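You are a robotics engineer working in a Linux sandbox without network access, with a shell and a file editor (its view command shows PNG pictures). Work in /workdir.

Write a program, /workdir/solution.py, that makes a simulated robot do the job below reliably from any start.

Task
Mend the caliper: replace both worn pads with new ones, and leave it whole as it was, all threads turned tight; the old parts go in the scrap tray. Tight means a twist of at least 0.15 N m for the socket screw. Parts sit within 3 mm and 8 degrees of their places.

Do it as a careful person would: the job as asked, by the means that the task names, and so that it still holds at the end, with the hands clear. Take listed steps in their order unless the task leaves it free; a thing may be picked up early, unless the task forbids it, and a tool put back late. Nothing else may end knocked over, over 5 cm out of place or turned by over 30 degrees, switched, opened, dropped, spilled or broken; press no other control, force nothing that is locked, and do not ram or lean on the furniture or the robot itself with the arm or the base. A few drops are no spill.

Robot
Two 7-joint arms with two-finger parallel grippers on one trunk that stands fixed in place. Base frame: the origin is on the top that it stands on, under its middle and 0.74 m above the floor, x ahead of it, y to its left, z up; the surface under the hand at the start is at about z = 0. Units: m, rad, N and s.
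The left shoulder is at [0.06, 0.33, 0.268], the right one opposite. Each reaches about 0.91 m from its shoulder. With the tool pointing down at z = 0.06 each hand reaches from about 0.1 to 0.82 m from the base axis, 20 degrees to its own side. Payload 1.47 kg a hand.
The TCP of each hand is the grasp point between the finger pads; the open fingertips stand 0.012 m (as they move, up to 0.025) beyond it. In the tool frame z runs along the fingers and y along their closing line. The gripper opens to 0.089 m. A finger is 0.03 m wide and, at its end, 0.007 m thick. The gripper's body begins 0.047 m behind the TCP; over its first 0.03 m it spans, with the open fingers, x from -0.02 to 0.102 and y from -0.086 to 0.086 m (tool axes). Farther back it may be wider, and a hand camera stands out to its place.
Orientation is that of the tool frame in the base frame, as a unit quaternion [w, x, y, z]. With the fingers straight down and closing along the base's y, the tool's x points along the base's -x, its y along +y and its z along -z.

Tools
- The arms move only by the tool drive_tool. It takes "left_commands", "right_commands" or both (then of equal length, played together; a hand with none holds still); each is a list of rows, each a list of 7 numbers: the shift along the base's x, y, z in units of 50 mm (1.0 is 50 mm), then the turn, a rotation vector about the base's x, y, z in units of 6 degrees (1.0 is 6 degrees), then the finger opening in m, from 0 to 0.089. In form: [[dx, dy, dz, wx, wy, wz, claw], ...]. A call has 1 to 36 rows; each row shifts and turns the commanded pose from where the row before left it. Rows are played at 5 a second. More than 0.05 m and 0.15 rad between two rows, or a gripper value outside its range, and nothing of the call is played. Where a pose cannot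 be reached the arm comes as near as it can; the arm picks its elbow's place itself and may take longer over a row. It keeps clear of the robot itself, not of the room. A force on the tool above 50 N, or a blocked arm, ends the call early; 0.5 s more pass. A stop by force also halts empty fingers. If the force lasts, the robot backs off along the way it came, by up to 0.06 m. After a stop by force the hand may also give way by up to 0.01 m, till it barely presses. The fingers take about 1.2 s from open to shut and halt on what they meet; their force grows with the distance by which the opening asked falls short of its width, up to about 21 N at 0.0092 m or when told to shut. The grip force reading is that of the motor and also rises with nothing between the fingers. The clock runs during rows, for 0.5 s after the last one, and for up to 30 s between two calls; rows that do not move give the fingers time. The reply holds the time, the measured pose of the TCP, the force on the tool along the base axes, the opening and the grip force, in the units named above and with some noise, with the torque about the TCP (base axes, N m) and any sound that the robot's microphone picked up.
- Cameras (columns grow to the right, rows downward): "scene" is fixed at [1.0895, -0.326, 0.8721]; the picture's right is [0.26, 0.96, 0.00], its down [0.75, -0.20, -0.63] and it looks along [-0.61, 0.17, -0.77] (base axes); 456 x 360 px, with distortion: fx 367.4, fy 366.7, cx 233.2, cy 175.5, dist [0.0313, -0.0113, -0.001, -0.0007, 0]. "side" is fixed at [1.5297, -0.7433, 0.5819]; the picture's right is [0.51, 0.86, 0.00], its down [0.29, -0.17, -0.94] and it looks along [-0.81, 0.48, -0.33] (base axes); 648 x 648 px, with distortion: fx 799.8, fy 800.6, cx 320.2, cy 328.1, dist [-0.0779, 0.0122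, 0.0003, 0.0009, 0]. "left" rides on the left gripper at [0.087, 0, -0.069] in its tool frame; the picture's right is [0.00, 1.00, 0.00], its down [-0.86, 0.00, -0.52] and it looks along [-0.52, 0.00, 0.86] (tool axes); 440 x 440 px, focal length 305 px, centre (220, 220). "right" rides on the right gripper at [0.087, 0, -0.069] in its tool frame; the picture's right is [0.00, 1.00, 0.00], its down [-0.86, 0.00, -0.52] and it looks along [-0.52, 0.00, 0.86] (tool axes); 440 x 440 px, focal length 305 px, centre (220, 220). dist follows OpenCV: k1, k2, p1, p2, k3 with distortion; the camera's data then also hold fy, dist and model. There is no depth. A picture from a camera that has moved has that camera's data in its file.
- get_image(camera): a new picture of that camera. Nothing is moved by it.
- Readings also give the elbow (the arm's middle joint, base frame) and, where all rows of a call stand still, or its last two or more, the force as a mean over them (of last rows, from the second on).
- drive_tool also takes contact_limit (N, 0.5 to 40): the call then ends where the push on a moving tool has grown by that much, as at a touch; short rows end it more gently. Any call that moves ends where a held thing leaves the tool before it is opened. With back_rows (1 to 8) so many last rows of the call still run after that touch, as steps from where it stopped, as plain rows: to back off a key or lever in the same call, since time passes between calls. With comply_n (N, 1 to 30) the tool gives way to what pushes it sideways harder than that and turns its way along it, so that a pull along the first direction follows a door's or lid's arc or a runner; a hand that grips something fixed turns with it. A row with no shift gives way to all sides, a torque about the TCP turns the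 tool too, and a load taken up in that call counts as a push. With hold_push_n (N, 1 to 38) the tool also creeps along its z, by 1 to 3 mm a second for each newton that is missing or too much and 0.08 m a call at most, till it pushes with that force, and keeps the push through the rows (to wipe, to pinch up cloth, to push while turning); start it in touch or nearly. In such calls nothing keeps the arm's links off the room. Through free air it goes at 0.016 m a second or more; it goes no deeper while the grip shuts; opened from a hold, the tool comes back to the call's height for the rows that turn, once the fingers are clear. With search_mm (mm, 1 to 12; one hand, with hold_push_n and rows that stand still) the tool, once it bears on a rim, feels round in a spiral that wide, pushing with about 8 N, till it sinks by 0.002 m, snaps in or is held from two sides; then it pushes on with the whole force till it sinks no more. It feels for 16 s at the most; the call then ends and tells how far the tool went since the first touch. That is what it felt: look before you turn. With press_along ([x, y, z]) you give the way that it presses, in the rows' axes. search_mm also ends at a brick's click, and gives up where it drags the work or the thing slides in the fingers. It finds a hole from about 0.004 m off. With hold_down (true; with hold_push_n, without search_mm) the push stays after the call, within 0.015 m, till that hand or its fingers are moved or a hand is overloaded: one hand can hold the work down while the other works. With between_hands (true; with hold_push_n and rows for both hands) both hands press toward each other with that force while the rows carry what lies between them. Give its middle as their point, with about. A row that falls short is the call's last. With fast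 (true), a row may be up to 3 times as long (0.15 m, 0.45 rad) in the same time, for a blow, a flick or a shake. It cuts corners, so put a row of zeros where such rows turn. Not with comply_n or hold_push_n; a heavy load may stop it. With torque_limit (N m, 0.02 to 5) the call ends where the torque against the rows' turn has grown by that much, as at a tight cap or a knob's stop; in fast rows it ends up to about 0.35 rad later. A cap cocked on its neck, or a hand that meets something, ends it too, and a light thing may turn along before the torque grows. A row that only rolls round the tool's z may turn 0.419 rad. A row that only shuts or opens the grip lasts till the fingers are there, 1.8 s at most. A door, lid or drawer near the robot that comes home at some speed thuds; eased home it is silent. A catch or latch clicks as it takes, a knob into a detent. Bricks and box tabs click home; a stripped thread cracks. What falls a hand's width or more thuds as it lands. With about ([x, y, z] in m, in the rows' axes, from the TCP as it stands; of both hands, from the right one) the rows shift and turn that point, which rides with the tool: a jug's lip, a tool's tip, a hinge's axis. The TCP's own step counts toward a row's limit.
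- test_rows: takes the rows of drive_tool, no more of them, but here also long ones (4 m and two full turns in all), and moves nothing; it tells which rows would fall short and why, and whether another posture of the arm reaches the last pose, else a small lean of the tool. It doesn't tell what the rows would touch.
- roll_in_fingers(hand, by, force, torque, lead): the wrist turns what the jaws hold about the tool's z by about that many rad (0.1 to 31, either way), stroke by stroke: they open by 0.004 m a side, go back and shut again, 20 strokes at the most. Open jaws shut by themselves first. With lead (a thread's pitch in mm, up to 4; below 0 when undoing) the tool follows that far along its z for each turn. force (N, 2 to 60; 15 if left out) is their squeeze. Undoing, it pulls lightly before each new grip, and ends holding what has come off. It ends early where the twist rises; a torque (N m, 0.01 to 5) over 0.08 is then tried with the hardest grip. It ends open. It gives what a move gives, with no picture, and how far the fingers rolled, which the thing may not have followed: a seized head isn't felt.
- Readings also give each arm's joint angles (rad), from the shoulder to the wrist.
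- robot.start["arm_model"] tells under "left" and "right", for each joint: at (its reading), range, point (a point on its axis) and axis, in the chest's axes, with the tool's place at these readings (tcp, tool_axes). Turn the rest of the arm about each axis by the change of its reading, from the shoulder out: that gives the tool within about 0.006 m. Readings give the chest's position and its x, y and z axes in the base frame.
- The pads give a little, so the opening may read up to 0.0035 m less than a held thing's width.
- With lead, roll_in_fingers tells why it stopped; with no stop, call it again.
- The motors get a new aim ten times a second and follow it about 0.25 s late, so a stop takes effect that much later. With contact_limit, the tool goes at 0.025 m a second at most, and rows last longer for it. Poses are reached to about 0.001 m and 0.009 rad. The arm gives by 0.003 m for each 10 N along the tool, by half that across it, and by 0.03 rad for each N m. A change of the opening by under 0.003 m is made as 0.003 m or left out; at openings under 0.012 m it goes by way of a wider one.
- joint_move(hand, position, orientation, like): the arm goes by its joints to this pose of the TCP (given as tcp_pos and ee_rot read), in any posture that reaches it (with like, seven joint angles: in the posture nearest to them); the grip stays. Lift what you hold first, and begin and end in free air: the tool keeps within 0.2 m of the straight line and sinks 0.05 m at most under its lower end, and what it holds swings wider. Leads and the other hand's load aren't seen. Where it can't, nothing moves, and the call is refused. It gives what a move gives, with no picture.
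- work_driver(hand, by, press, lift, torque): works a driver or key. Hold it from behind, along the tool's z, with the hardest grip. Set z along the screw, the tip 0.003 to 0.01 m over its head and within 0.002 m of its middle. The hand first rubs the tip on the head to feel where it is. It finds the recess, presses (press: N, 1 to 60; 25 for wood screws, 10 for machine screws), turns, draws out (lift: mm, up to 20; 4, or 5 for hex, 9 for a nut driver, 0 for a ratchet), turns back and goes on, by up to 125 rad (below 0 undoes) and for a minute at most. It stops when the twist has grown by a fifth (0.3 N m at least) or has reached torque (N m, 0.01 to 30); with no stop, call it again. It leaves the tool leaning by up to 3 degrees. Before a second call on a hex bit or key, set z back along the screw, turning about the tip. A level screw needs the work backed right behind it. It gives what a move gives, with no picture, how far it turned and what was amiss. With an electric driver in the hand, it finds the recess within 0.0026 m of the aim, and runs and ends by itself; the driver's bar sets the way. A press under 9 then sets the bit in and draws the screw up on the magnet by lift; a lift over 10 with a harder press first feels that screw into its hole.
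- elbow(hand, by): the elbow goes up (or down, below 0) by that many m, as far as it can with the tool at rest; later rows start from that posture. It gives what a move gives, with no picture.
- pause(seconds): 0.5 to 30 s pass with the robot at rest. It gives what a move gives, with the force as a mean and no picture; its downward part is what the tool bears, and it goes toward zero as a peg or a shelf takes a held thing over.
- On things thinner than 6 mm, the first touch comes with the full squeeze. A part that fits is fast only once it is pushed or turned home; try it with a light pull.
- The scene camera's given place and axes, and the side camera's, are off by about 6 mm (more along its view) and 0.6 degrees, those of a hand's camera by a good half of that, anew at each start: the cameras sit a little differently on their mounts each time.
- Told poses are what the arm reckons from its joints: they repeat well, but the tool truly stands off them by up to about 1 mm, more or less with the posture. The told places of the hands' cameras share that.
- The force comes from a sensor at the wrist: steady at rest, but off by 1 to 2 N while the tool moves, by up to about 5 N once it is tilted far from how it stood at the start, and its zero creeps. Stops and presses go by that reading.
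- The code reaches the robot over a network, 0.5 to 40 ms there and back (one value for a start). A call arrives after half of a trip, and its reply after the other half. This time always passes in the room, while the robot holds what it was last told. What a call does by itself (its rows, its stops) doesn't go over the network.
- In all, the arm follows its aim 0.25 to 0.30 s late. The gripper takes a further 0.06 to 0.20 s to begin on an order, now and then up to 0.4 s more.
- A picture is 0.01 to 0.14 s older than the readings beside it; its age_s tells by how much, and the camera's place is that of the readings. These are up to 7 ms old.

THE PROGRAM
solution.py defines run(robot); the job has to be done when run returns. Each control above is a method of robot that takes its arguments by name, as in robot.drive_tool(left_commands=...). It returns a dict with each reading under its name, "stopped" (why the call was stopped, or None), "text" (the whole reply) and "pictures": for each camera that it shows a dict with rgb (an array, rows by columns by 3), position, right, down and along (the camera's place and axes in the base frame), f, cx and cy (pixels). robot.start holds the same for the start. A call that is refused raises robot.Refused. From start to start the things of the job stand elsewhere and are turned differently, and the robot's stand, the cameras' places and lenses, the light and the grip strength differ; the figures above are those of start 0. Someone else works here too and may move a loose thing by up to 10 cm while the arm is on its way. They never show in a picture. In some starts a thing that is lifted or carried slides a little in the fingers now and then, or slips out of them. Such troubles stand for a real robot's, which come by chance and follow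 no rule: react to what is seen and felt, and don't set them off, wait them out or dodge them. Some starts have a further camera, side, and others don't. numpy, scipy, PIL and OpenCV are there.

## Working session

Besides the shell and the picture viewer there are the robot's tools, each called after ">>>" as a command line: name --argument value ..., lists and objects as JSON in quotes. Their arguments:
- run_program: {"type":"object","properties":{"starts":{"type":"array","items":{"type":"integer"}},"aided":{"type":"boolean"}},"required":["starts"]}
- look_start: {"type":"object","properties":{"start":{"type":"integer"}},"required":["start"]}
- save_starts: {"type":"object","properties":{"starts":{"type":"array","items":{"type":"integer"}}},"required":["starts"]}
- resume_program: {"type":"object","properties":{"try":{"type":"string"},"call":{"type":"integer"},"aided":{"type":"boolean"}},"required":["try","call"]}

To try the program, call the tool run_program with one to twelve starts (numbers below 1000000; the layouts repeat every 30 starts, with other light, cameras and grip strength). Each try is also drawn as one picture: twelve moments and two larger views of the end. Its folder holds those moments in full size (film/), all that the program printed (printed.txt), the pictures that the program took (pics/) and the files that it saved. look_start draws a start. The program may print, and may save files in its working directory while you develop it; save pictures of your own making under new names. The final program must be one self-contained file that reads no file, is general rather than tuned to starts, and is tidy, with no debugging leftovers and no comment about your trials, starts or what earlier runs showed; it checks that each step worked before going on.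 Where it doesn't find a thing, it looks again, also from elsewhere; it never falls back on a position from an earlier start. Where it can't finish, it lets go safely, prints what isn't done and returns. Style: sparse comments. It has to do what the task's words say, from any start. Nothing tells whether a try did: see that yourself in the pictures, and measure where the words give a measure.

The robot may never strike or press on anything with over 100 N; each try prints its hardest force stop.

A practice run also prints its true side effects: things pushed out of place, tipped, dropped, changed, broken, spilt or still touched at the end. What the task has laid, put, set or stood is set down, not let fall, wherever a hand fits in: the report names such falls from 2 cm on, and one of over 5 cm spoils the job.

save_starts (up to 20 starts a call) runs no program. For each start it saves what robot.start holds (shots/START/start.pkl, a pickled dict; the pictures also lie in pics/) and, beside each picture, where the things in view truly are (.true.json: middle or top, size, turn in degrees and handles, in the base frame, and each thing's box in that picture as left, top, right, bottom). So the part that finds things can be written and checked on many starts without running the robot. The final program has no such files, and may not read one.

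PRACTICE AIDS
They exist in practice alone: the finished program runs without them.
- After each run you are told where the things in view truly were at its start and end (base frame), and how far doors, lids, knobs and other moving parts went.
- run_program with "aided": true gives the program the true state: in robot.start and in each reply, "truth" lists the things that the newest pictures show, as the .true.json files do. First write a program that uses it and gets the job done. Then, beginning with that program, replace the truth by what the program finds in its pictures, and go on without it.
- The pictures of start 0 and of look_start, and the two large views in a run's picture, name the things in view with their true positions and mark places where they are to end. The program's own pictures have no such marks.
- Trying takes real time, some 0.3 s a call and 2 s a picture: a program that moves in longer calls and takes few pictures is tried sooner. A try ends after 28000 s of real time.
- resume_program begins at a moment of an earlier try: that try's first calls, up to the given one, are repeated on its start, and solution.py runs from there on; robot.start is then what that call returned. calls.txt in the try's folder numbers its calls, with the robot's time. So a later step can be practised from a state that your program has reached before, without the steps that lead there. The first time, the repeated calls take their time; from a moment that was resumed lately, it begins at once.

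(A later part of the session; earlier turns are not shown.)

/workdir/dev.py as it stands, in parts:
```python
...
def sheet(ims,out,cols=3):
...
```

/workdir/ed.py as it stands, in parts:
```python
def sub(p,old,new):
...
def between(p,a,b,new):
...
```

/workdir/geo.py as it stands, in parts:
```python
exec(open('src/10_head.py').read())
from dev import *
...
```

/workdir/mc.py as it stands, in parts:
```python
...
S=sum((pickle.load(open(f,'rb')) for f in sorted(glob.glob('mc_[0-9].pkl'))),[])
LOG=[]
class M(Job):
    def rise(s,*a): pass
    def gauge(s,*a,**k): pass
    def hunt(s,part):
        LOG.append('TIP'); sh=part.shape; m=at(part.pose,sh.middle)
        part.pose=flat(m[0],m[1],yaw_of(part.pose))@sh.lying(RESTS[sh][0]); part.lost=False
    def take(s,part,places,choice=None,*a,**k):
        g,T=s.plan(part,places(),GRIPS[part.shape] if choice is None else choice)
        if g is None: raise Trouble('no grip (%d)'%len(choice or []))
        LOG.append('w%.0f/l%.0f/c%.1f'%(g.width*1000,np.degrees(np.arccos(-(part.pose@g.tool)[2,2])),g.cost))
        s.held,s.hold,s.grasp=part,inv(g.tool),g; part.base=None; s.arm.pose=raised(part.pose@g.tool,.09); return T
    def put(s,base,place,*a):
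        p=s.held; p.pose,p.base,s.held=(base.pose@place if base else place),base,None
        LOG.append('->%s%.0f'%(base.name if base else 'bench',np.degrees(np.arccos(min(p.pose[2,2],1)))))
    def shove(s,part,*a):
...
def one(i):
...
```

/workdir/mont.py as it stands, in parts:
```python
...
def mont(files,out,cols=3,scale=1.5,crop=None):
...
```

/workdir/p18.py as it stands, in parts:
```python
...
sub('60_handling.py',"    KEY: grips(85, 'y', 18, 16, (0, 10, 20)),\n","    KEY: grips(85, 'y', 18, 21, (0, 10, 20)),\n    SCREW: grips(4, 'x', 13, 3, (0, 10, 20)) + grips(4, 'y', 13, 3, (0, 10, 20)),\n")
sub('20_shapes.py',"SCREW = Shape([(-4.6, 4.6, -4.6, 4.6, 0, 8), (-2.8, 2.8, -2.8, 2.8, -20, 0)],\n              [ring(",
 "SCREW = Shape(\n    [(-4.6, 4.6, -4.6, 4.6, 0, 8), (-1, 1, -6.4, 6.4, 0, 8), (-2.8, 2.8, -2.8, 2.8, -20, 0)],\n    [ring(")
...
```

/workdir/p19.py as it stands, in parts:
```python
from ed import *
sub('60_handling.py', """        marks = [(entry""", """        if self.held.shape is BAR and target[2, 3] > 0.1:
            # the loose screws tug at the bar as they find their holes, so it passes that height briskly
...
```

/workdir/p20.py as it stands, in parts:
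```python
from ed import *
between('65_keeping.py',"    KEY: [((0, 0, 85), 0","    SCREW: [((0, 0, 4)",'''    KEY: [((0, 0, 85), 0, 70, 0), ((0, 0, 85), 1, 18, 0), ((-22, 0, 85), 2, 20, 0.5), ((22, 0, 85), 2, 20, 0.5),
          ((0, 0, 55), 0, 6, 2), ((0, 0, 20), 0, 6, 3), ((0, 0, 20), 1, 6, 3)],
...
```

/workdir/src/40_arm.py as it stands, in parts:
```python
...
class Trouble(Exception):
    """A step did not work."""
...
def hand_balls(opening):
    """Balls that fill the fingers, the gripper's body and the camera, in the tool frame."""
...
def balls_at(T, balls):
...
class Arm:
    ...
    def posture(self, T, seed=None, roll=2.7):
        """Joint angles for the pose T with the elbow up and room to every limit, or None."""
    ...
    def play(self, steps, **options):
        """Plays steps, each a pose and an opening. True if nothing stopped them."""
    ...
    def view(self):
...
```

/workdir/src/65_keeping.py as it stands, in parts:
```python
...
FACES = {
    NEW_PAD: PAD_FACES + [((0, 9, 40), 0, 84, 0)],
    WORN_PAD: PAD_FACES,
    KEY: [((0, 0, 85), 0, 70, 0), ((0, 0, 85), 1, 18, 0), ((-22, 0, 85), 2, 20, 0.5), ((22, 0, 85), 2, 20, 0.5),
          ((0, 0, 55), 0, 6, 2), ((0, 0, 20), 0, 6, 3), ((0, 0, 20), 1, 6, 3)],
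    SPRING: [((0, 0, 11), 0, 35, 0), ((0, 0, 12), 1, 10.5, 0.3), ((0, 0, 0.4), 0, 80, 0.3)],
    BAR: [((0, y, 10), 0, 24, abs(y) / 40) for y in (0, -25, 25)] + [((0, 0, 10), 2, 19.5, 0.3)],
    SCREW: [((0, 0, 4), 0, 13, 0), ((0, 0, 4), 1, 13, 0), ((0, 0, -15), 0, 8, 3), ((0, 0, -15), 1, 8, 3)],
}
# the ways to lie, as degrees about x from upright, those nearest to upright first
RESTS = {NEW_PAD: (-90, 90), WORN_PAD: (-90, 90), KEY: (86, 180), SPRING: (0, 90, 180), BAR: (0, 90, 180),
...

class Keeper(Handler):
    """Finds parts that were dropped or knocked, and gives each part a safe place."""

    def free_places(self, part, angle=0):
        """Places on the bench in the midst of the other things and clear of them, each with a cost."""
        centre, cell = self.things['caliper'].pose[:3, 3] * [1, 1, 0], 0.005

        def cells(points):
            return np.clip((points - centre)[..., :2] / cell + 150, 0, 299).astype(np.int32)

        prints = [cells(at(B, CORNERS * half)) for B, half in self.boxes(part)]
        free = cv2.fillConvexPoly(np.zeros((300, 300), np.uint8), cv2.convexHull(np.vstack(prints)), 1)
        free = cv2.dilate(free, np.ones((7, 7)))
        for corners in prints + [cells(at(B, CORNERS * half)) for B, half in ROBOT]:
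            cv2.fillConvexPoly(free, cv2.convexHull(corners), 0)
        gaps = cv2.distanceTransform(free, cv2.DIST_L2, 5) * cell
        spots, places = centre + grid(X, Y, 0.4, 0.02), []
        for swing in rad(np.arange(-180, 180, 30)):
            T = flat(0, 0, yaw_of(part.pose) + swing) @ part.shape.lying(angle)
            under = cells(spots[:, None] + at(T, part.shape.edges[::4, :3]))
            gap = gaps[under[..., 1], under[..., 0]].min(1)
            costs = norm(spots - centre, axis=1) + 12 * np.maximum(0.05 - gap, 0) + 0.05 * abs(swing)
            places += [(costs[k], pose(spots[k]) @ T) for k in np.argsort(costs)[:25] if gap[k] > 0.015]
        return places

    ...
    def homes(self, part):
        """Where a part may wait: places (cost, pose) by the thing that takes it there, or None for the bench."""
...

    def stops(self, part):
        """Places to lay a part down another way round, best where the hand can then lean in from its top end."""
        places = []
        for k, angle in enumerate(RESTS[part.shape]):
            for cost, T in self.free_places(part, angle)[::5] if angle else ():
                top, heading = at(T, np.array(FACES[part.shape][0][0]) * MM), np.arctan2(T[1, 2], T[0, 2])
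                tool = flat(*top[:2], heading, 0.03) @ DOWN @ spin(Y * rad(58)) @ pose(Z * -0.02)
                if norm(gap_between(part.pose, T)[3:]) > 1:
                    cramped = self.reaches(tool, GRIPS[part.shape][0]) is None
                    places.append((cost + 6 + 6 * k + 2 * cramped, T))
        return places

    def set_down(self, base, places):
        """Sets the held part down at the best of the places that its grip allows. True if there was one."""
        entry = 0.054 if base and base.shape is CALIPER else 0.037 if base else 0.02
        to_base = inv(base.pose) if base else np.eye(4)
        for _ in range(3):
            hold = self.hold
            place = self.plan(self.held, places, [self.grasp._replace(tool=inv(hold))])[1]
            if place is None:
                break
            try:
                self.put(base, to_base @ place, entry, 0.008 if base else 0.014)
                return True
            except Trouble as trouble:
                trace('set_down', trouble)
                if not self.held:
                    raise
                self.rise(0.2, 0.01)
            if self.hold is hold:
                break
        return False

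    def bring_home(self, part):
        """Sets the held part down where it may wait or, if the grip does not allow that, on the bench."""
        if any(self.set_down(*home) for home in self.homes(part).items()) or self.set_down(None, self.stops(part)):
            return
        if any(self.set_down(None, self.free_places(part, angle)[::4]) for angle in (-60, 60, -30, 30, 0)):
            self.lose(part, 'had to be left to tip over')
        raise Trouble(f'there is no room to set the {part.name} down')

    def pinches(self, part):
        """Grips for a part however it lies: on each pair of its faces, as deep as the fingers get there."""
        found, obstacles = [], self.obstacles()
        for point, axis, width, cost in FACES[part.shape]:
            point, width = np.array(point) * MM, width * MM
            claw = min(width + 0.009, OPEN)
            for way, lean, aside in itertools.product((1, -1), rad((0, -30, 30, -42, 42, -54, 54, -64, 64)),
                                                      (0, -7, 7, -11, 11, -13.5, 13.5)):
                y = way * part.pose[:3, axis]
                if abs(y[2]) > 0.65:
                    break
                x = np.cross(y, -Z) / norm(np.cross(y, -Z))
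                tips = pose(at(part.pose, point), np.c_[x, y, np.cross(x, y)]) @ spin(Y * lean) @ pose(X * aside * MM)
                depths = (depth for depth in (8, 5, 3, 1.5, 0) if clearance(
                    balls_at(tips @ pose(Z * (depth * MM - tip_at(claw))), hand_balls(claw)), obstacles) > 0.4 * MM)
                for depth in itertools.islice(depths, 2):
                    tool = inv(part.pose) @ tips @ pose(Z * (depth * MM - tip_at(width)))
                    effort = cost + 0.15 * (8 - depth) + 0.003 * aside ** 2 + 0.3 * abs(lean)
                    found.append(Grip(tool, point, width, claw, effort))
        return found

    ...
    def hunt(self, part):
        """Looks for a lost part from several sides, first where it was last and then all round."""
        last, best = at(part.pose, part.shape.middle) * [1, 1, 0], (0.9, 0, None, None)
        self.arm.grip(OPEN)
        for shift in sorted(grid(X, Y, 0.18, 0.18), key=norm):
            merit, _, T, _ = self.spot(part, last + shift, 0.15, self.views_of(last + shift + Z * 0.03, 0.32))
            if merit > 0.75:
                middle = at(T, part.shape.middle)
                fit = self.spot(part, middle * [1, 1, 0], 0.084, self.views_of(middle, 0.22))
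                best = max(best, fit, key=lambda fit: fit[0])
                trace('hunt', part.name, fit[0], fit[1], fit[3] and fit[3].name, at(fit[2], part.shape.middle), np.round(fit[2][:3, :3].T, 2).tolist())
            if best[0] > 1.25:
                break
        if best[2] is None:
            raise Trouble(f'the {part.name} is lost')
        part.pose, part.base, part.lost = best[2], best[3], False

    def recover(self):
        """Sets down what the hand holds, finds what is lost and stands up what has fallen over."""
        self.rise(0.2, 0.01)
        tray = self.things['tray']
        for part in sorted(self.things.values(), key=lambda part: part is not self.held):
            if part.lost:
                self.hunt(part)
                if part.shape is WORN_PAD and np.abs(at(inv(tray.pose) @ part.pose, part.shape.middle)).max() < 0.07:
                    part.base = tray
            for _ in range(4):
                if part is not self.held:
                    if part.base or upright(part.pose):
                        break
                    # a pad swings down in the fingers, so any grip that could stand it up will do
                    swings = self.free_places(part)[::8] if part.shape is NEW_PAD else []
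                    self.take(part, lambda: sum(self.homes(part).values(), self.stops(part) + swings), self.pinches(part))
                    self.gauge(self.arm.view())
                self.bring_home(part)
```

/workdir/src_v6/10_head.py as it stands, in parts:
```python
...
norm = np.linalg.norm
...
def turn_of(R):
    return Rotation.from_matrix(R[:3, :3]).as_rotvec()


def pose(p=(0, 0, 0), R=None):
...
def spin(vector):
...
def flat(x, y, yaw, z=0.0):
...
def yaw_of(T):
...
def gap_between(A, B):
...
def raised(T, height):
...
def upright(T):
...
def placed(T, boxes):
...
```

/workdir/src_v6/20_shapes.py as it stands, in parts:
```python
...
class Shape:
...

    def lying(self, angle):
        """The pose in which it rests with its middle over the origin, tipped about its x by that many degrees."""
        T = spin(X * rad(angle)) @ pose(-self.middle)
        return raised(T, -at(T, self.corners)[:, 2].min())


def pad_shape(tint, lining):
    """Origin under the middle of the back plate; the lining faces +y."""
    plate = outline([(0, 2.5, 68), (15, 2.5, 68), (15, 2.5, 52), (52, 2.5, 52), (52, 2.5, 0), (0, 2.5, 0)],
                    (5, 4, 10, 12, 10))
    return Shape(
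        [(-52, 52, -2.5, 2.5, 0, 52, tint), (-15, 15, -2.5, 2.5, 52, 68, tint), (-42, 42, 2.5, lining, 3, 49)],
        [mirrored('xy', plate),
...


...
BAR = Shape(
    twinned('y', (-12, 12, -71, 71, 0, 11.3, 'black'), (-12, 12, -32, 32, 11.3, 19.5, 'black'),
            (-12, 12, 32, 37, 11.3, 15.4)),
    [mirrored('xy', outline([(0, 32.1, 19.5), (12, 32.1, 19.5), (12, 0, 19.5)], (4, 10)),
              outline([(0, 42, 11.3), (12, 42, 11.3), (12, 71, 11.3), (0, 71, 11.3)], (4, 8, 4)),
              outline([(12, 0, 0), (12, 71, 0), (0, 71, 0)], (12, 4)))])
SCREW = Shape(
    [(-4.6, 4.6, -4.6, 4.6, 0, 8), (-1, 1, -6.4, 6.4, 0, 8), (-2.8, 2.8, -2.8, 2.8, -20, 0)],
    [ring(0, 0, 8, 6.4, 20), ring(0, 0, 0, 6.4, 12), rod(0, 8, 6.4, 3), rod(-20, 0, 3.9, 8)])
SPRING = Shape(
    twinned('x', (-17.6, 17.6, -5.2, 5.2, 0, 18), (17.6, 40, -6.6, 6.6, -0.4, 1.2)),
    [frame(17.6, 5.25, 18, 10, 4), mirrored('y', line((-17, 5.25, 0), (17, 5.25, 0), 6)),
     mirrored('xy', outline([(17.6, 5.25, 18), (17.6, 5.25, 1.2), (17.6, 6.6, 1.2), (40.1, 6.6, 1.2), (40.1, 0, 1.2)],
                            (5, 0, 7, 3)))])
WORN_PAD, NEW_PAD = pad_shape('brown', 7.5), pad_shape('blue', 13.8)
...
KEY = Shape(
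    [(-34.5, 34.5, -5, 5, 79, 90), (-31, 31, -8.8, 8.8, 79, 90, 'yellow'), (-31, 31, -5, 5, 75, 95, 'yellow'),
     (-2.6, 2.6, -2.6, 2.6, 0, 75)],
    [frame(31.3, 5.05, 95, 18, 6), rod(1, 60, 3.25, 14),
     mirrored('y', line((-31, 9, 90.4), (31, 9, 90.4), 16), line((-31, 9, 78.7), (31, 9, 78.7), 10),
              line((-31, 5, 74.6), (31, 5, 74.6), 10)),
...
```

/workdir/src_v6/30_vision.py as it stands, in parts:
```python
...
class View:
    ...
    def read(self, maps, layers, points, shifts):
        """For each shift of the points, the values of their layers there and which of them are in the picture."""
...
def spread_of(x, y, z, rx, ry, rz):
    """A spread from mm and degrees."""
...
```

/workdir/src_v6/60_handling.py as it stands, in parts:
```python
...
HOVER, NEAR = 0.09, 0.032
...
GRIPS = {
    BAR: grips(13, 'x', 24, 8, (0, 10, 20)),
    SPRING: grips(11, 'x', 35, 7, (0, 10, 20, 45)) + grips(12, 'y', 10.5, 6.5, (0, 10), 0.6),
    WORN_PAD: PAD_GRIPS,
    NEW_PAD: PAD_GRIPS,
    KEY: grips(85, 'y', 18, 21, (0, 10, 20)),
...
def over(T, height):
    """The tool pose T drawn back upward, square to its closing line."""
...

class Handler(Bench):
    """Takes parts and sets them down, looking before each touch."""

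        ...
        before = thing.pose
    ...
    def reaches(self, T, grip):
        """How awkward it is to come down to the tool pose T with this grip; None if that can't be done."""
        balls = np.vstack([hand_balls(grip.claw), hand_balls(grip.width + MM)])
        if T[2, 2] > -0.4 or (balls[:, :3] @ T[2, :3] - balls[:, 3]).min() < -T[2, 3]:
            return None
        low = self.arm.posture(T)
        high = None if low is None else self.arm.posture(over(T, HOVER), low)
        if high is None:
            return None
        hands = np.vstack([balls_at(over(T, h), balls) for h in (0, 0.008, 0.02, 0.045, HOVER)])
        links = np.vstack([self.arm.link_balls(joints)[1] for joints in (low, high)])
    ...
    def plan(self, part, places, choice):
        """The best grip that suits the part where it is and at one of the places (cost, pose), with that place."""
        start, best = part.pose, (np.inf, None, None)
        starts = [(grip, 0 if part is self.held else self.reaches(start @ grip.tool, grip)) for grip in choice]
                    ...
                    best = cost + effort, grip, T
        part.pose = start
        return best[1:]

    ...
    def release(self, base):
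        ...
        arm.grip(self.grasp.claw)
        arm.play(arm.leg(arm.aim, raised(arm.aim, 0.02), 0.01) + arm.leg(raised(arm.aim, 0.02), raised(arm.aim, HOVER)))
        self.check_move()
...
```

```bash
cd /workdir && cat > p21.py <<'EOF'
from ed import *
between('20_shapes.py',"    def lying(self, angle):","\n\ndef pad_shape",'''    def resting(self, T):
        """The pose, turned like T, in which it touches the bench with its middle over the origin."""
        T = pose(R=T[:3, :3]) @ pose(-self.middle)
        return raised(T, -at(T, self.corners)[:, 2].min())

    def lying(self, angle):
        """The resting pose in which it is tipped by that many degrees about its longer level axis."""
        return self.resting(spin((X, Y)[np.ptp(self.corners[:, :2], axis=0).argmax()] * rad(angle)))
''')
between('65_keeping.py',"    SPRING: [((0, 0, 11), 0","    BAR: [((0, y",'''    SPRING: [((0, 0, 11), 0, 35, 0), ((0, -3, 16), 0, 35, 0.5), ((0, 3, 16), 0, 35, 0.5), ((0, 0, 12), 1, 10.5, 0.3),
             ((0, 0, 0.4), 0, 80, 0.3), ((0, 0, 9), 2, 18, 1), ((-32, 0, 0.4), 1, 13, 2), ((32, 0, 0.4), 1, 13, 2)],
''')
between('65_keeping.py',"# the ways to lie","\n\nclass Keeper",'''# the ways to lie, in degrees from upright, and the angles to let go at on the way back to upright, the best first
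RESTS = {NEW_PAD: (-90, 90), WORN_PAD: (-90, 90), KEY: (86, 180), SPRING: (0, 90, 180), BAR: (0, 90, 180),
         SCREW: (83, 180)}
STOPS = {NEW_PAD: (-90, -60, -30, 90), WORN_PAD: (-90, 90), KEY: (86, -86, 60, -60),
         SPRING: (18, -18, 90, -90, 115, -115), BAR: (30, -30, 90, -90), SCREW: (83, -83, 120, -120)}
''')
sub('65_keeping.py','''        """Places on the bench in the midst of the other things and clear of them, each with a cost."""
''','''        """Clear places on the bench, each with a cost, for a part tipped by angle or, with None, as it is."""
''')
sub('65_keeping.py','''        for swing in rad(np.arange(-180, 180, 30)):
            T = flat(0, 0, yaw_of(part.pose) + swing) @ part.shape.lying(angle)
''','''        rest = part.shape.resting(part.pose if angle is None else flat(0, 0, yaw_of(part.pose)) @ part.shape.lying(angle))
        for swing in rad(np.arange(-180, 180, 30)):
            T = flat(0, 0, swing) @ rest
''')
between('65_keeping.py',"    def stops(self, part):","    def set_down(",'''    def stops(self, part):
        """Places to lay a part down another way round, best where the hand can then lean in from its top end."""
        places = []
        for k, angle in enumerate(STOPS[part.shape] + (None,)):
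            for cost, T in self.free_places(part, angle)[::5]:
                top, heading = at(T, np.array(FACES[part.shape][0][0]) * MM), np.arctan2(T[1, 2], T[0, 2])
                tool = flat(*top[:2], heading, 0.03) @ DOWN @ spin(Y * rad(58)) @ pose(Z * -0.02)
                if part is self.held or norm(gap_between(part.pose, T) / spread_of(100, 100, 50, 55, 55, 55)) > 1:
                    cramped = self.reaches(tool, GRIPS[part.shape][0]) is None
                    places.append((cost + 6 + 3 * k + 2 * cramped, T))
        return places + [(cost + 3, raised(T, 0.007)) for cost, T in places if cost > 6 + 3 * k]

''')
between('65_keeping.py',"    def bring_home(self, part):","    def pinches(",'''    def bring_home(self, part):
        """Sets the held part down where it may wait. If the grip does not allow that, it goes on the bench anyhow."""
        if not any(self.set_down(*home) for home in self.homes(part).items()):
            if not self.set_down(None, self.stops(part)):
                raise Trouble(f'there is no room to set the {part.name} down')
            part.lost = True

''')
sub('65_keeping.py',"rad((0, -30, 30, -42,","rad((0, -15, 15, -30, 30, -42,")
sub('65_keeping.py',"if abs(y[2]) > 0.65:","if abs(y[2]) > 0.75:")
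between('65_keeping.py',"    def recover(self):",None,'''    def in_order(self, part):
        """Whether a thing is in a seat, or stands where the fingers can take it as usual."""
        if part.base or part.shape not in GRIPS:
            return True
        return upright(part.pose) and any(grip.cost < 0.3 and self.reaches(part.pose @ grip.tool, grip) is not None
                                          for grip in GRIPS[part.shape])

    def restore(self, part):
        """Finds a part if it is lost and, grip by grip, stands it up where it may wait."""
        for _ in range(7):
            if part.lost:
                self.hunt(part)
            if part is not self.held:
                if self.in_order(part):
                    return
                # a pad swings down in the fingers, so any grip that could stand it up will do
                swings = self.free_places(part)[::8] if part.shape is NEW_PAD else []
                self.take(part, lambda: sum(self.homes(part).values(), self.stops(part) + swings), self.pinches(part))
                self.gauge(self.arm.view())
            self.bring_home(part)
        raise Trouble(f'the {part.name} could not be stood up again')

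    def recover(self):
        """Sets down what the hand holds and puts all parts in order."""
        self.rise(0.2, 0.01)
        for part in sorted(self.things.values(), key=lambda part: part is not self.held):
            self.restore(part)
''')
sub('65_keeping.py','''        part.pose, part.base, part.lost = best[2], best[3], False
''','''        part.pose, part.base, part.lost = best[2], best[3], False
        tray = self.things['tray']
        if part.shape is WORN_PAD and np.abs(at(inv(tray.pose) @ part.pose, part.shape.middle)).max() < 0.07:
            part.base = tray
''')
sub('60_handling.py',"arm.play(arm.leg(arm.aim, raised(arm.aim, 0.02), 0.01) + arm.leg(raised(arm.aim, 0.02), raised(arm.aim, HOVER)))","arm.play(arm.leg(arm.aim, over(arm.aim, 0.02), 0.01) + arm.leg(over(arm.aim, 0.02), over(arm.aim, HOVER)))")
s=open('mc.py').read()
a=s.index("        LOG.append('TIP')"); b=s.index("    def take(")
s=s[:a]+'''        sh=part.shape; m=at(part.pose,sh.middle); up=part.pose[2,:3]
        u=max((sh.lying(k*a)[2,:3] for a in RESTS[sh] for k in (1,-1)),key=lambda u:u@up); w=part.pose[:3,:3]@u; c=np.cross(w,Z)
        part.pose=pose(m*[1,1,0])@sh.resting(spin(c/(norm(c)+1e-9)*np.arccos(min(w[2],1)))@part.pose); part.lost=False
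'''+s[b:]
s=s.replace("np.arccos(-(part.pose@g.tool)[2,2])","np.arccos(min(1,-(part.pose@g.tool)[2,2]))").replace("np.degrees(np.arccos(min(p.pose[2,2],1)))","np.degrees(np.arccos(np.clip(p.pose[2,2],-1,1)))*np.sign(p.pose[2,1]+1e-6)")
open('mc.py','w').write(s)
EOF
python3 p21.py; cat > mcs.sh <<'EOF'
#!/bin/bash
(OMP_NUM_THREADS=1 timeout 560 python3 mc.py 0 $1 $2 > m1.txt & OMP_NUM_THREADS=1 timeout 560 python3 mc.py 1 $1 $2 > m2.txt; wait); cat m1.txt m2.txt | awk '{n[$3]++; if(/FAIL/) f[$3]++; if(/FAIL no grip \([0-9]*\)  /) g[$3]++} END{for(k in n) print k,n[k],"fail",f[k],"nogrip",g[k]}'; cat m1.txt m2.txt | grep FAIL | grep -v 'no grip ([0-9]*)  ' | sort -k3,3 | sed 's/up .*|//' | cut -c1-200 | head -12
EOF
./mcs.sh 260
```

```text
key 18 fail  nogrip 
new 19 fail 3 nogrip 1
worn 7 fail  nogrip 
spring 29 fail 3 nogrip 3
bar 17 fail 14 nogrip 4
11 L3 bar [ 0.54 -0.13  0.11]  FAIL the bar could not be stood up again w20/l17/c0.7 ->bench90 w20/l0/c0.3 ->bench90 w20/l0/c0.3 ->bench90 w20/l0/c0.3 ->bench90 w20/l0/c0.3 ->bench90 w20/l0/c0.3 ->ben
37 L2 bar [0.29 0.46 0.11]  FAIL the bar could not be stood up again w24/l16/c0.2 ->bench-159 w24/l0/c0.0 ->bench180 w24/l0/c0.0 ->bench180 w24/l0/c0.0 ->bench180 w24/l0/c0.0 ->bench180 w24/l0/c0.0 ->
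49 L10 bar [ 0.6  -0.04  0.01]  FAIL the bar could not be stood up again w20/l54/c1.1 ->bench90 w20/l0/c0.3 ->bench90 w20/l0/c0.3 ->bench90 w20/l0/c0.3 ->bench90 w20/l0/c0.3 ->bench90 w20/l0/c0.3 ->be
50 L5 bar [ 0.47 -0.18  0.06]  FAIL the bar could not be stood up again w20/l45/c1.1 ->bench90 w20/l0/c0.3 ->bench90 w20/l0/c0.3 ->bench90 w20/l0/c0.3 ->bench90 w20/l0/c0.3 ->bench90 w20/l0/c0.3 ->ben
65 L10 bar [ 0.48 -0.05  0.02]  FAIL the bar could not be stood up again w24/l9/c0.6 ->bench171 w24/l0/c0.0 ->bench180 w24/l0/c0.0 ->bench180 w24/l0/c0.0 ->bench180 w24/l0/c0.0 ->bench180 w24/l0/c0.0 
66 L9 bar [ 0.4  -0.27  0.01]  FAIL the bar could not be stood up again w24/l0/c0.0 ->bench180 w24/l0/c0.0 ->bench180 w24/l0/c0.0 ->bench180 w24/l0/c0.0 ->bench180 w24/l0/c0.0 ->bench180 w24/l0/c0.0 -
7 L1 bar [ 0.5  -0.58  0.02]  FAIL the bar could not be stood up again w20/l36/c1.1 ->bench90 w20/l0/c0.3 ->bench90 w20/l0/c0.3 ->bench90 w20/l0/c0.3 ->bench90 w20/l0/c0.3 ->bench90 w20/l0/c0.3 ->benc
76 L21 bar [0.49 0.3  0.01]  FAIL the bar could not be stood up again w20/l0/c0.3 ->bench90 w20/l0/c0.3 ->bench90 w20/l0/c0.3 ->bench90 w20/l0/c0.3 ->bench90 w20/l0/c0.3 ->bench90 w20/l0/c0.3 ->bench9
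81 L7 bar [0.39 0.31 0.01]  FAIL the bar could not be stood up again w20/l0/c0.3 ->bench90 w20/l15/c0.4 ->bench90 w20/l15/c0.5 ->bench90 w20/l15/c0.4 ->bench90 w20/l15/c0.4 ->bench90 w20/l15/c0.4 ->be
87 L9 bar [ 0.57 -0.18  0.11]  FAIL the bar could not be stood up again w24/l48/c0.8 ->bench-139 w24/l0/c0.0 ->bench180 w24/l0/c0.0 ->bench180 w24/l0/c0.0 ->bench180 w24/l0/c0.0 ->bench180 w24/l0/c0.0
14 L6 new pad 1 [ 0.59 -0.11  0.1 ]  FAIL the new pad 1 could not be stood up again w84/l18/c0.6 ->bench58 w84/l54/c0.8 ->bench90 w84/l54/c0.8 ->bench90 w84/l54/c0.8 ->bench90 w84/l54/c0.8 ->bench90 w
41 L8 new pad 1 [ 0.72 -0.38  0.03]  FAIL there is no room to set the new pad 1 down w84/l1/c0.5 ->bench141 w84/l54/c0.8 6s
```

```bash
cd /workdir && cat > p22.py <<'EOF'
from ed import *
sub('60_handling.py','''class Handler(Bench):''','''def grip_balls(grip):
    return np.vstack([hand_balls(grip.claw), hand_balls(grip.width + MM)])


def from_above(tools, grip):
    """For which of the tool poses the hand points downward and is clear of the bench."""
    balls, ups = grip_balls(grip), np.asarray(tools)[..., 2, :]
    return (ups[..., 2] < -0.4) & ((ups[..., :3] @ balls[:, :3].T - balls[:, 3]).min(-1) > -ups[..., 3])


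class Handler(Bench):''')
sub('60_handling.py','''        balls = np.vstack([hand_balls(grip.claw), hand_balls(grip.width + MM)])
        if T[2, 2] > -0.4 or (balls[:, :3] @ T[2, :3] - balls[:, 3]).min() < -T[2, 3]:
            return None
        low = self.arm.posture(T)
''','''        low = self.arm.posture(T) if from_above(T, grip) else None
''')
sub('60_handling.py',"balls_at(over(T, h), balls) for","balls_at(over(T, h), grip_balls(grip)) for")
between('60_handling.py',"        start, best = part.pose, (np.inf","        part.pose = start\n",'''        start, best, patience = part.pose, (np.inf, None, None), 200
        poses, pairs = np.reshape([T for _, T in places], (-1, 4, 4)), []
        for grip in choice:
            effort = 0 if part is self.held else self.reaches(start @ grip.tool, grip)
            if effort is not None:
                pairs += [(grip.cost + effort + cost + 0.5 * max(T[2] @ grip.tool[:, 2] - grip.tool[2, 2], 0), grip, T)
                          for cost, T in itertools.compress(places, from_above(poses @ grip.tool, grip))]
        for cost, grip, part.pose in sorted(pairs, key=lambda pair: pair[0]):
            patience -= best[1] is not None
            if cost >= best[0] or not patience:
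                break
            effort = self.reaches(part.pose @ grip.tool, grip)
            if effort is not None and cost + effort < best[0]:
                best = cost + effort, grip, part.pose
''')
sub('65_keeping.py',"[(cost + 3, raised(T, 0.007)) for cost, T in places if cost > 6 + 3 * k]","[(cost + 2, raised(T, 0.012)) for cost, T in places]")
sub('65_keeping.py',"BAR: (30, -30, 90, -90)","BAR: (35, -35, 122, -122)")
EOF
python3 p22.py; ./mcs.sh 260;  cat m1.txt m2.txt | awk '{print $NF+0}' | sort -n | tail -5 | tr '\n' ' '
```

```text
key 15 fail 13 nogrip 
new 12 fail 6 nogrip 
worn 6 fail 1 nogrip 
spring 16 fail 9 nogrip 2
bar 9 fail 8 nogrip 2
11 L3 bar [ 0.54 -0.13  0.11]  FAIL no grip (0) w20/l9/c0.4 ->bench81 9s
37 L2 bar [0.29 0.46 0.11]  FAIL no grip (0) w24/l16/c0.2 ->bench-159 8s
49 L10 bar [ 0.6  -0.04  0.01]  FAIL the bar could not be stood up again w20/l42/c1.9 ->bench90 w20/l42/c1.9 ->bench90 w20/l42/c1.9 ->bench90 w20/l42/c1.9 ->bench90 w20/l42/c1.9 ->bench90 w20/l42/c1.9
50 L5 bar [ 0.47 -0.18  0.06]  FAIL the bar could not be stood up again w20/l34/c1.0 ->bench107 w20/l15/c0.8 ->bench90 w20/l15/c0.8 ->bench90 w20/l15/c0.8 ->bench90 w20/l15/c0.8 ->bench90 w20/l15/c0.8
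65 L10 bar [ 0.48 -0.05  0.02]  FAIL no grip (0) w24/l9/c0.6 ->bench171 9s
7 L1 bar [ 0.5  -0.58  0.02]  FAIL the bar could not be stood up again w20/l36/c1.1 ->bench126 w20/l0/c0.3 ->bench90 w20/l15/c0.4 ->bench90 w20/l15/c0.4 ->bench90 w20/l15/c0.4 ->bench90 w20/l15/c0.4 -
17 L4 key [0.34 0.29 0.01]  FAIL the key could not be stood up again w70/l0/c0.0 ->bench85 w70/l0/c0.0 ->bench86 w70/l0/c0.0 ->bench86 w70/l0/c0.0 ->bench86 w70/l0/c0.0 ->bench86 w70/l0/c0.0 ->bench86
21 L1 key [ 0.15 -0.11  0.01]  FAIL the key could not be stood up again w70/l0/c0.0 ->bench-86 w70/l0/c0.0 ->bench-86 w70/l0/c0.0 ->bench-86 w70/l0/c0.0 ->bench-86 w70/l0/c0.0 ->bench-86 w70/l0/c0.0 -
29 L9 key [ 0.65 -0.43  0.04]  FAIL no grip (0) w20/l42/c1.2 ->bench87 9s
36 L5 key [ 0.65 -0.4   0.01]  FAIL the key could not be stood up again w20/l5/c0.9 ->bench-85 w20/l4/c0.9 ->bench-86 w20/l4/c0.9 ->bench-86 w20/l4/c0.9 ->bench-86 w20/l4/c0.9 ->bench-86 w20/l4/c0.9 -
40 L6 key [ 0.52 -0.39  0.03]  FAIL the key is not back in its holder w70/l32/c0.2 ->holder-58 w18/l61/c0.2 ->holder-58 w18/l61/c0.2 ->holder-58 w18/l64/c0.6 ->holder-58 9s
44 L7 key [0.26 0.08 0.01]  FAIL the key cannot be worked on the screws w70/l30/c0.5 ->holder85 5s
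58 61 67 67 94 
```

```bash
cd /workdir && python3 - <<'EOF'
from ed import *
between('60_handling.py',"        for cost, grip, part.pose in","        part.pose = start\n",'''        for cost, grip, T in sorted(pairs, key=lambda pair: pair[0]):
            patience -= best[1] is not None
            if cost >= best[0] or not patience:
                break
            part.pose = T
            effort = self.reaches(T @ grip.tool, grip)
            if effort is not None and cost + effort < best[0]:
                best = cost + effort, grip, T
''')
EOF
OMP_NUM_THREADS=1 python3 -m cProfile -s cumtime mc.py n 49 17 14 67 | grep -v '^$' | head -34 | cut -c1-170
```

```text
49 L10 bar [ 0.6  -0.04  0.01] up [-1.  0. -0.] d0.61 caliper | OK w20/l42/c1.9 ->bench35 7s
17 L4 key [0.34 0.29 0.01] up [-0.   1.   0.1] d0.28 bar | OK w70/l0/c0.0 ->bench86 w70/l54/c1.1 ->holder0 20s
14 L6 new pad 1 [ 0.59 -0.11  0.1 ] up [0.2 0.8 0.5] d0.57 caliper | FAIL the new pad 1 could not be stood up again w84/l18/c0.6 ->bench58 w84/l54/c0.8 ->bench90 w84/l54/
67 L3 spring 2 [ 0.71 -0.23  0.01] up [-0.  0. -1.] d0.66  | OK w80/l54/c1.9 ->bench90 w35/l30/c1.4 ->bench0 24s
         80454750 function calls (80422368 primitive calls) in 104.667 seconds
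   Ordered by: cumulative time
   ncalls  tottime  percall  cumtime  percall filename:lineno(function)
    537/1    0.044    0.000  104.675  104.675 {built-in method builtins.exec}
        1    0.000    0.000  104.675  104.675 mc.py:1(<module>)
        4    0.001    0.000  104.043   26.011 mc.py:26(one)
        4    0.000    0.000  103.711   25.928 <string>:233(recover)
       47    0.006    0.000  103.711    2.207 <string>:218(restore)
    10513    2.875    0.000   88.614    0.008 <string>:87(reaches)
       12    0.018    0.001   74.314    6.193 mc.py:14(take)
33659/18060    3.934    0.000   56.080    0.003 <string>:86(posture)
       43    1.147    0.027   51.892    1.207 <string>:102(plan)
       22    0.267    0.012   43.563    1.980 <string>:85(stops)
       12    0.000    0.000   24.805    2.067 <string>:228(<lambda>)
   194180   11.128    0.000   24.729    0.000 <string>:76(chain)
    56158    6.749    0.000   23.696    0.000 <string>:103(clearance)
       12    0.002    0.000   21.069    1.756 <string>:118(bring_home)
   167143    0.698    0.000   14.739    0.000 <string>:66(gap_between)
   167143    3.271    0.000   12.073    0.000 <string>:25(turn_of)
    56158    7.669    0.000    9.110    0.000 <string>:96(in_boxes)
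   907713    6.253    0.000    8.756    0.000 _index_tricks_impl.py:344(__getitem__)
  1378787    0.764    0.000    8.541    0.000 <string>:21(turn)
   529065    5.786    0.000    8.254    0.000 _linalg.py:2623(norm)
       12    0.175    0.015    8.027    0.669 <string>:125(pinches)
   191470    2.317    0.000    7.904    0.000 numeric.py:1556(cross)
    13916    1.715    0.000    7.558    0.001 <string>:115(link_balls)
  1378812    7.550    0.000    7.550    0.000 {Rodrigues}
    12897    0.160    0.000    6.381    0.000 <string>:138(<genexpr>)
   167143    2.829    0.000    5.584    0.000 numeric.py:2373(isclose)
   574410    1.407    0.000    5.053    0.000 numeric.py:1482(moveaxis)
```

```bash
cd /workdir && grep -h -A9 "hunt new pad.* None" runs/0[23]*/printed.txt runs/04*/log.txt | grep -e hunt -e take -e 'gauge new' -e TROUBLE | sed -E 's/  +/ /g' | cut -c1-170 | tail -32
```

```text
[328 546s] hunt new pad 1 0.749 0.903 None [ 0.2826 -0.2025 0.0079] [[0.96, -0.27, -0.01], [-0.01, -0.02, -1.0], [0.27, 0.96, -0.02]]
[328 546s] take new pad 1 0.068 [ 0.01 1. -0. ] [ 0.5735 -0.4371 0.0138]
[340 560s] gauge new pad 1 0.7586 [-0.2 0.1 0.3 -9.1 -2.3 3.2] 0.068 False
[342 562s] gauge new pad 1 0.8046 [ -0.1 0. -0.1 -13.1 0.9 3.4] 0.068 False
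[330 547s] hunt new pad 1 0.7376 0.9074 None [ 0.2351 -0.1916 0.0083] [[1.0, -0.07, -0.0], [-0.01, -0.04, -1.0], [0.07, 1.0, -0.04]]
[330 547s] take new pad 1 0.03 [ 0. 0.88 -0.47] [ 0.5685 -0.4033 0.0007]
[341 566s] gauge new pad 1 0.5763 [ -3.5 -0.3 -29.9 3.8 410.6 -0.5] 0.0299 False
[365 601s] hunt new pad 1 0.7774 0.8945 None [ 0.6136 -0.3884 0.0071] [[-0.07, -1.0, 0.0], [0.03, -0.0, -1.0], [1.0, -0.07, 0.03]]
[365 601s] take new pad 1 0.068 [-0. 1. -0.] [ 0.5849 -0.3904 0.0138]
[376 617s] gauge new pad 1 0.8295 [ -0.4 -0.1 0.7 -14.3 -0.6 2. ] 0.068 False
[378 620s] gauge new pad 1 0.7841 [ -0.6 0. 0.6 -15.2 1.8 -0.4] 0.068 False
[422 686s] hunt new pad 1 0.7925 0.9147 None [ 0.5199 -0.3645 0.0069] [[0.08, 1.0, 0.01], [0.0, 0.01, -1.0], [-1.0, 0.08, -0.0]]
[422 686s] take new pad 1 0.03 [ 0. 0.87 -0.5 ] [ 0.5555 -0.3982 0.0007]
[432 703s] gauge new pad 1 0.75 [ 16.9 0.4 -43.9 1.2 -769.5 -1.3] 0.0299 False
[454 735s] hunt new pad 1 0.7913 0.9316 None [ 0.5399 -0.383 0.008 ] [[0.08, 1.0, 0.01], [0.02, 0.01, -1.0], [-1.0, 0.08, -0.02]]
[454 735s] take new pad 1 0.03 [ 0. 0.88 -0.48] [ 0.5556 -0.3982 0.0007]
[464 753s] gauge new pad 1 0.7549 [ 18. 0.4 -46.3 6.6 -822.7 -1. ] 0.0299 False
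[326 543s] hunt new pad 1 0.743 0.875 None [ 0.2749 -0.1794 0.0087] [[1.0, -0.05, -0.02], [-0.02, -0.04, -1.0], [0.05, 1.0, -0.04]]
[326 543s] take new pad 1 0.03 [-0. 0.77 -0.64] [ 0.5624 -0.35 0. ]
[336 560s] take new pad 1 0.03 [-0. 0.77 -0.64] [ 0.5624 -0.35 0. ]
[414 655s] hunt new pad 2 0.7295 0.8259 None [ 0.2139 -0.14 0.0067] [[0.34, -0.94, -0.02], [-0.02, 0.02, -1.0], [0.94, 0.34, -0.02]]
[414 655s] take new pad 2 0.03 [-0. 0.87 -0.49] [ 0.5617 -0.3698 0. ]
[418 658s] hunt new pad 2 0.7704 0.7688 None [ 0.1841 -0.1719 0.0055] [[0.06, -1.0, -0.0], [-0.01, 0.0, -1.0], [1.0, 0.06, -0.01]]
[418 658s] take new pad 2 0.03 [-0. 0.87 -0.49] [ 0.6031 -0.3899 0. ]
```

```bash
cd /workdir && python3 - <<'EOF'
from ed import *
sub('10_head.py',"Rotation.from_matrix(R[:3, :3]).as_rotvec()","cv2.Rodrigues(np.ascontiguousarray(R[:3, :3]))[0].ravel()")
sub('65_keeping.py',"RESTS = {NEW_PAD: (-90, 90),","RESTS = {NEW_PAD: (-15, -90, 90),")
sub('65_keeping.py',"(-90, -60, -30, 90)","(-90, -50, -18, 90)")
sub('65_keeping.py','''                # a pad swings down in the fingers, so any grip that could stand it up will do
                swings = self.free_places(part)[::8] if part.shape is NEW_PAD else []
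''','')
sub('65_keeping.py',"self.stops(part) + swings)","self.stops(part))")
sub('65_keeping.py',"self.free_places(part, angle)[::5]:","self.free_places(part, angle)[::7]:")
EOF
python3 - <<'EOF'
import numpy as np,cv2
from scipy.spatial.transform import Rotation as R
w=0
for a in [np.pi,np.pi-1e-3,np.pi-1e-5,np.pi-1e-7,1e-6,1e-4,1]:
    e=0
    for k in range(2000):
        v=np.random.randn(3)*(np.random.rand(3)>.3)+1e-12; v*=a/np.linalg.norm(v); M=R.from_rotvec(v).as_matrix()
        e=max(e,np.abs(cv2.Rodrigues(cv2.Rodrigues(M)[0])[0]-M).max())
    print(a,e)
EOF
./mcs.sh 260
```

```text
3.141592653589793 1.4826605923036473e-08
3.1405926535897932 2.769430735086176e-13
3.141582653589793 2.2360190422730348e-05
3.1415925535897933 2.245403925254641e-07
1e-06 9.999999999998333e-07
0.0001 3.375283288541836e-12
1 5.551115123125783e-16
key 37 fail  nogrip 
new 35 fail 4 nogrip 1
worn 12 fail 2 nogrip 2
spring 65 fail 8 nogrip 7
bar 27 fail 7 nogrip 7
147 L8 new pad 2 [ 0.51 -0.03  0.02]  FAIL the new pad 2 could not be stood up again w52/l29/c1.1 ->bench-90 w68/l15/c0.1 ->bench-90 w68/l15/c0.1 ->bench-90 w68/l15/c0.1 ->bench-90 w68/l15/c0.1 ->benc
187 L3 new pad 1 [ 0.67 -0.25  0.01]  FAIL the new pad 1 could not be stood up again w52/l15/c1.3 ->bench-90 w68/l15/c0.2 ->bench-90 w30/l0/c0.3 ->bench-90 w30/l0/c0.3 ->bench-90 w30/l0/c0.3 ->bench-9
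41 L8 new pad 1 [ 0.72 -0.38  0.03]  FAIL the new pad 1 could not be stood up again w84/l15/c0.9 ->bench90 w84/l0/c0.4 ->bench90 w84/l0/c0.4 ->bench90 w84/l0/c0.4 ->bench90 w84/l0/c0.4 ->bench90 w84/l
106 L29 spring 1 [ 0.76 -0.23  0.1 ]  FAIL the spring 1 could not be stood up again w10/l27/c0.5 ->bench0 w10/l0/c0.3 ->bench0 w35/l0/c0.4 ->bench0 w35/l0/c0.4 ->bench0 w35/l0/c0.4 ->bench0 w35/l0/c0.
```

```bash
cd /workdir && cat m1.txt m2.txt | grep 'no grip' | sort -k3,3 | cut -c1-130; cat > t33.py <<'EOF'
from mc import *
def draw(job,part,tag):
    im=np.full((330,330,3),255,np.uint8); c=at(part.pose,part.shape.middle)
    px=lambda P:np.c_[165-(P[:,1]-c[1])*SC,165-(P[:,0]-c[0])*SC].astype(np.int32)
    for t in job.things.values():
        for B,h in placed(t.pose,t.shape.boxes): cv2.polylines(im,[cv2.convexHull(px(at(B,CORNERS*h)))],True,(220,0,0) if t is part else (0,0,0))
    for B,h in ROBOT: cv2.polylines(im,[cv2.convexHull(px(at(B,CORNERS*h)))],True,(0,0,255))
    cv2.putText(im,str(tag),(3,14),0,.5,(0,120,0)); return im
ims=[];SC=330
for i in (147,187,41,106):
    job=one(i); ims.append(draw(job,job.things[S[i][2]],i))
    part=job.things[S[i][2]]
    st=job.stops(part); print(len(st),sorted(round(c,1) for c,T in st)[::12])
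sheet(ims,'v/a.png',4)
EOF
python3 t33.py | cut -c1-400
```

```text
115 L21 bar [0.28 0.31 0.02] up [1. 0. 0.] d0.22 caliper | FAIL no grip (0)  2s
129 L5 bar [ 0.66 -0.1   0.01] up [0.3 0.  0.9] d0.64 caliper | FAIL no grip (82)  2s
140 L9 bar [ 0.58 -0.18  0.1 ] up [-1.  -0.   0.3] d0.54 caliper,worn pad 1,spring 1,worn pad 2,spring 2 | FAIL no grip (0)  2s
25 L9 bar [ 0.66 -0.12  0.02] up [-1.  -0.1 -0.2] d0.64 caliper | FAIL no grip (0)  2s
52 L25 bar [ 0.42 -0.23  0.01] up [ 1.  0. -0.] d0.38 spring 2 | FAIL no grip (6)  1s
82 L7 bar [0.43 0.3  0.02] up [-0.8 -0.  -0.6] d0.38 caliper | FAIL no grip (0)  2s
96 L21 bar [0.25 0.49 0.1 ] up [1.  0.1 0.1] d0.25 caliper,worn pad 2,spring 2 | FAIL no grip (0)  2s
70 L1 new pad 2 [ 0.34 -0.44  0.1 ] up [-0.  -0.8 -0.6] d0.30 caliper,new pad 1 | FAIL no grip (458)  3s
101 L3 spring 1 [ 0.56 -0.04  0.04] up [-0.9  0.   0.5] d0.57 caliper | FAIL no grip (36)  2s
103 L14 spring 1 [ 0.79 -0.16  0.01] up [ 0.1  0.4 -0.9] d0.75 caliper | FAIL no grip (221)  2s
113 L1 spring 2 [ 0.29 -0.43  0.08] up [-0.2  1.  -0.1] d0.25 caliper,worn pad 1,worn pad 2 | FAIL no grip (25)  1s
137 L4 spring 2 [0.39 0.24 0.01] up [ 0.1 -1.  -0.1] d0.34 caliper | FAIL no grip (38)  3s
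18 L21 spring 2 [0.14 0.4  0.01] up [ 0.1 -1.  -0. ] d0.10 caliper | FAIL no grip (214)  5s
31 L10 spring 2 [ 0.63 -0.23  0.03] up [-0.5 -0.   0.8] d0.57 caliper | FAIL no grip (324)  4s
79 L1 spring 2 [ 0.22 -0.49  0.01] up [-0.   0.6 -0.8] d0.23 caliper | FAIL no grip (371)  2s
117 L7 worn pad 2 [0.62 0.35 0.02] up [-0.   0.9  0.4] d0.56 caliper,tray | FAIL no grip (0)  1s
153 L4 worn pad 2 [0.48 0.22 0.1 ] up [-0.1  0.8 -0.5] d0.44 caliper,worn pad 1 | FAIL no grip (0)  1s
147 L8 new pad 2 [ 0.51 -0.03  0.02] up [-0.  -0.9  0.4] d0.54 caliper | FAIL the new pad 2 could not be stood up again w52/l29/c1.1 ->bench-90 w68/l15/c0.1 ->bench-90 w68/l15/c0.1 ->bench-90 w68/l15/c0.1 ->bench-90 w68/l15/c0.1 ->bench-90 w68/l15/c0.1 ->bench-90 w68/l15/c0.1 ->bench-90 31s
42 [np.float64(8.8), np.float64(14.6), np.float64(16.5), np.float64(17.7)]
187 L3 new pad 1 [ 0.67 -0.25  0.01] up [-0. -1. -0.] d0.61 caliper | FAIL the new pad 1 could not be stood up again w52/l15/c1.3 ->bench-90 w68/l15/c0.2 ->bench-90 w30/l0/c0.3 ->bench-90 w30/l0/c0.3 ->bench-90 w30/l0/c0.3 ->bench-90 w30/l0/c0.3 ->bench-90 w30/l0/c0.3 ->bench-90 27s
42 [np.float64(8.8), np.float64(13.7), np.float64(14.7), np.float64(16.7)]
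41 L8 new pad 1 [ 0.72 -0.38  0.03] up [ 0.   0.6 -0.8] d0.66 rack,spring 1,new pad 2 | FAIL the new pad 1 could not be stood up again w84/l15/c0.9 ->bench90 w84/l0/c0.4 ->bench90 w84/l0/c0.4 ->bench90 w84/l0/c0.4 ->bench90 w84/l0/c0.4 ->bench90 w84/l0/c0.4 ->bench90 w84/l0/c0.4 ->bench90 21s
50 [np.float64(8.6), np.float64(13.6), np.float64(14.7), np.float64(16.6), np.float64(22.7)]
106 L29 spring 1 [ 0.76 -0.23  0.1 ] up [-0.9  0.4  0.3] d0.71 caliper | FAIL the spring 1 could not be stood up again w10/l27/c0.5 ->bench0 w10/l0/c0.3 ->bench0 w35/l0/c0.4 ->bench0 w35/l0/c0.4 ->bench0 w35/l0/c0.4 ->bench0 w35/l0/c0.4 ->bench0 w35/l0/c0.4 ->bench0 30s
408 [np.float64(6.5), np.float64(8.5), np.float64(8.6), np.float64(10.5), np.float64(10.7), np.float64(11.5), np.float64(11.7), np.float64(13.5), np.float64(13.6), np.float64(14.4), np.float64(14.6), np.float64(14.6), np.float64(16.4), np.float64(16.6), np.float64(16.7), np.float64(17.5), np.float64(17.6), np.float64(17.7), np.float64(19.5), np.float64(19.6), np.float64(19.7), np.float64(20.6), np
```

View /workdir/v/a.png

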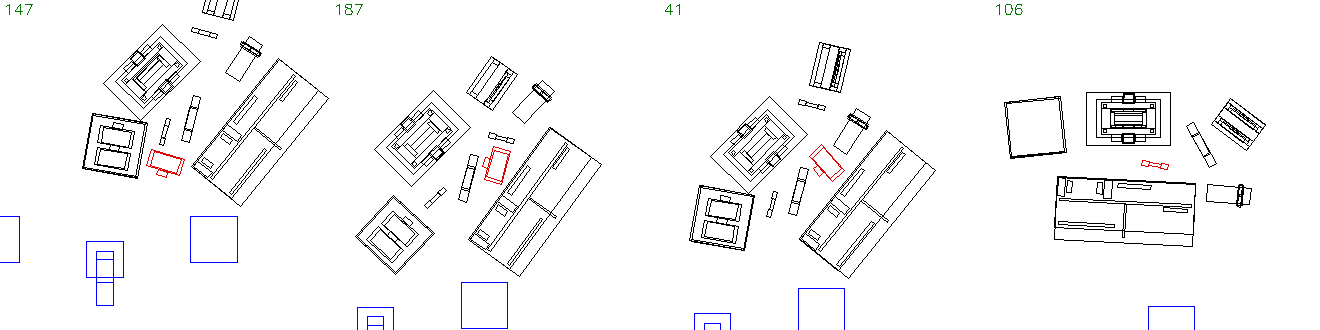

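```bash
cd /workdir && python3 - <<'EOF'
from mont import mont
import glob
mont([glob.glob(f'shots/{s}/pics/*scene.png')[0] for s in range(30)],'v/a.png',6,0.68)
EOF
```

```text
(no output)
```

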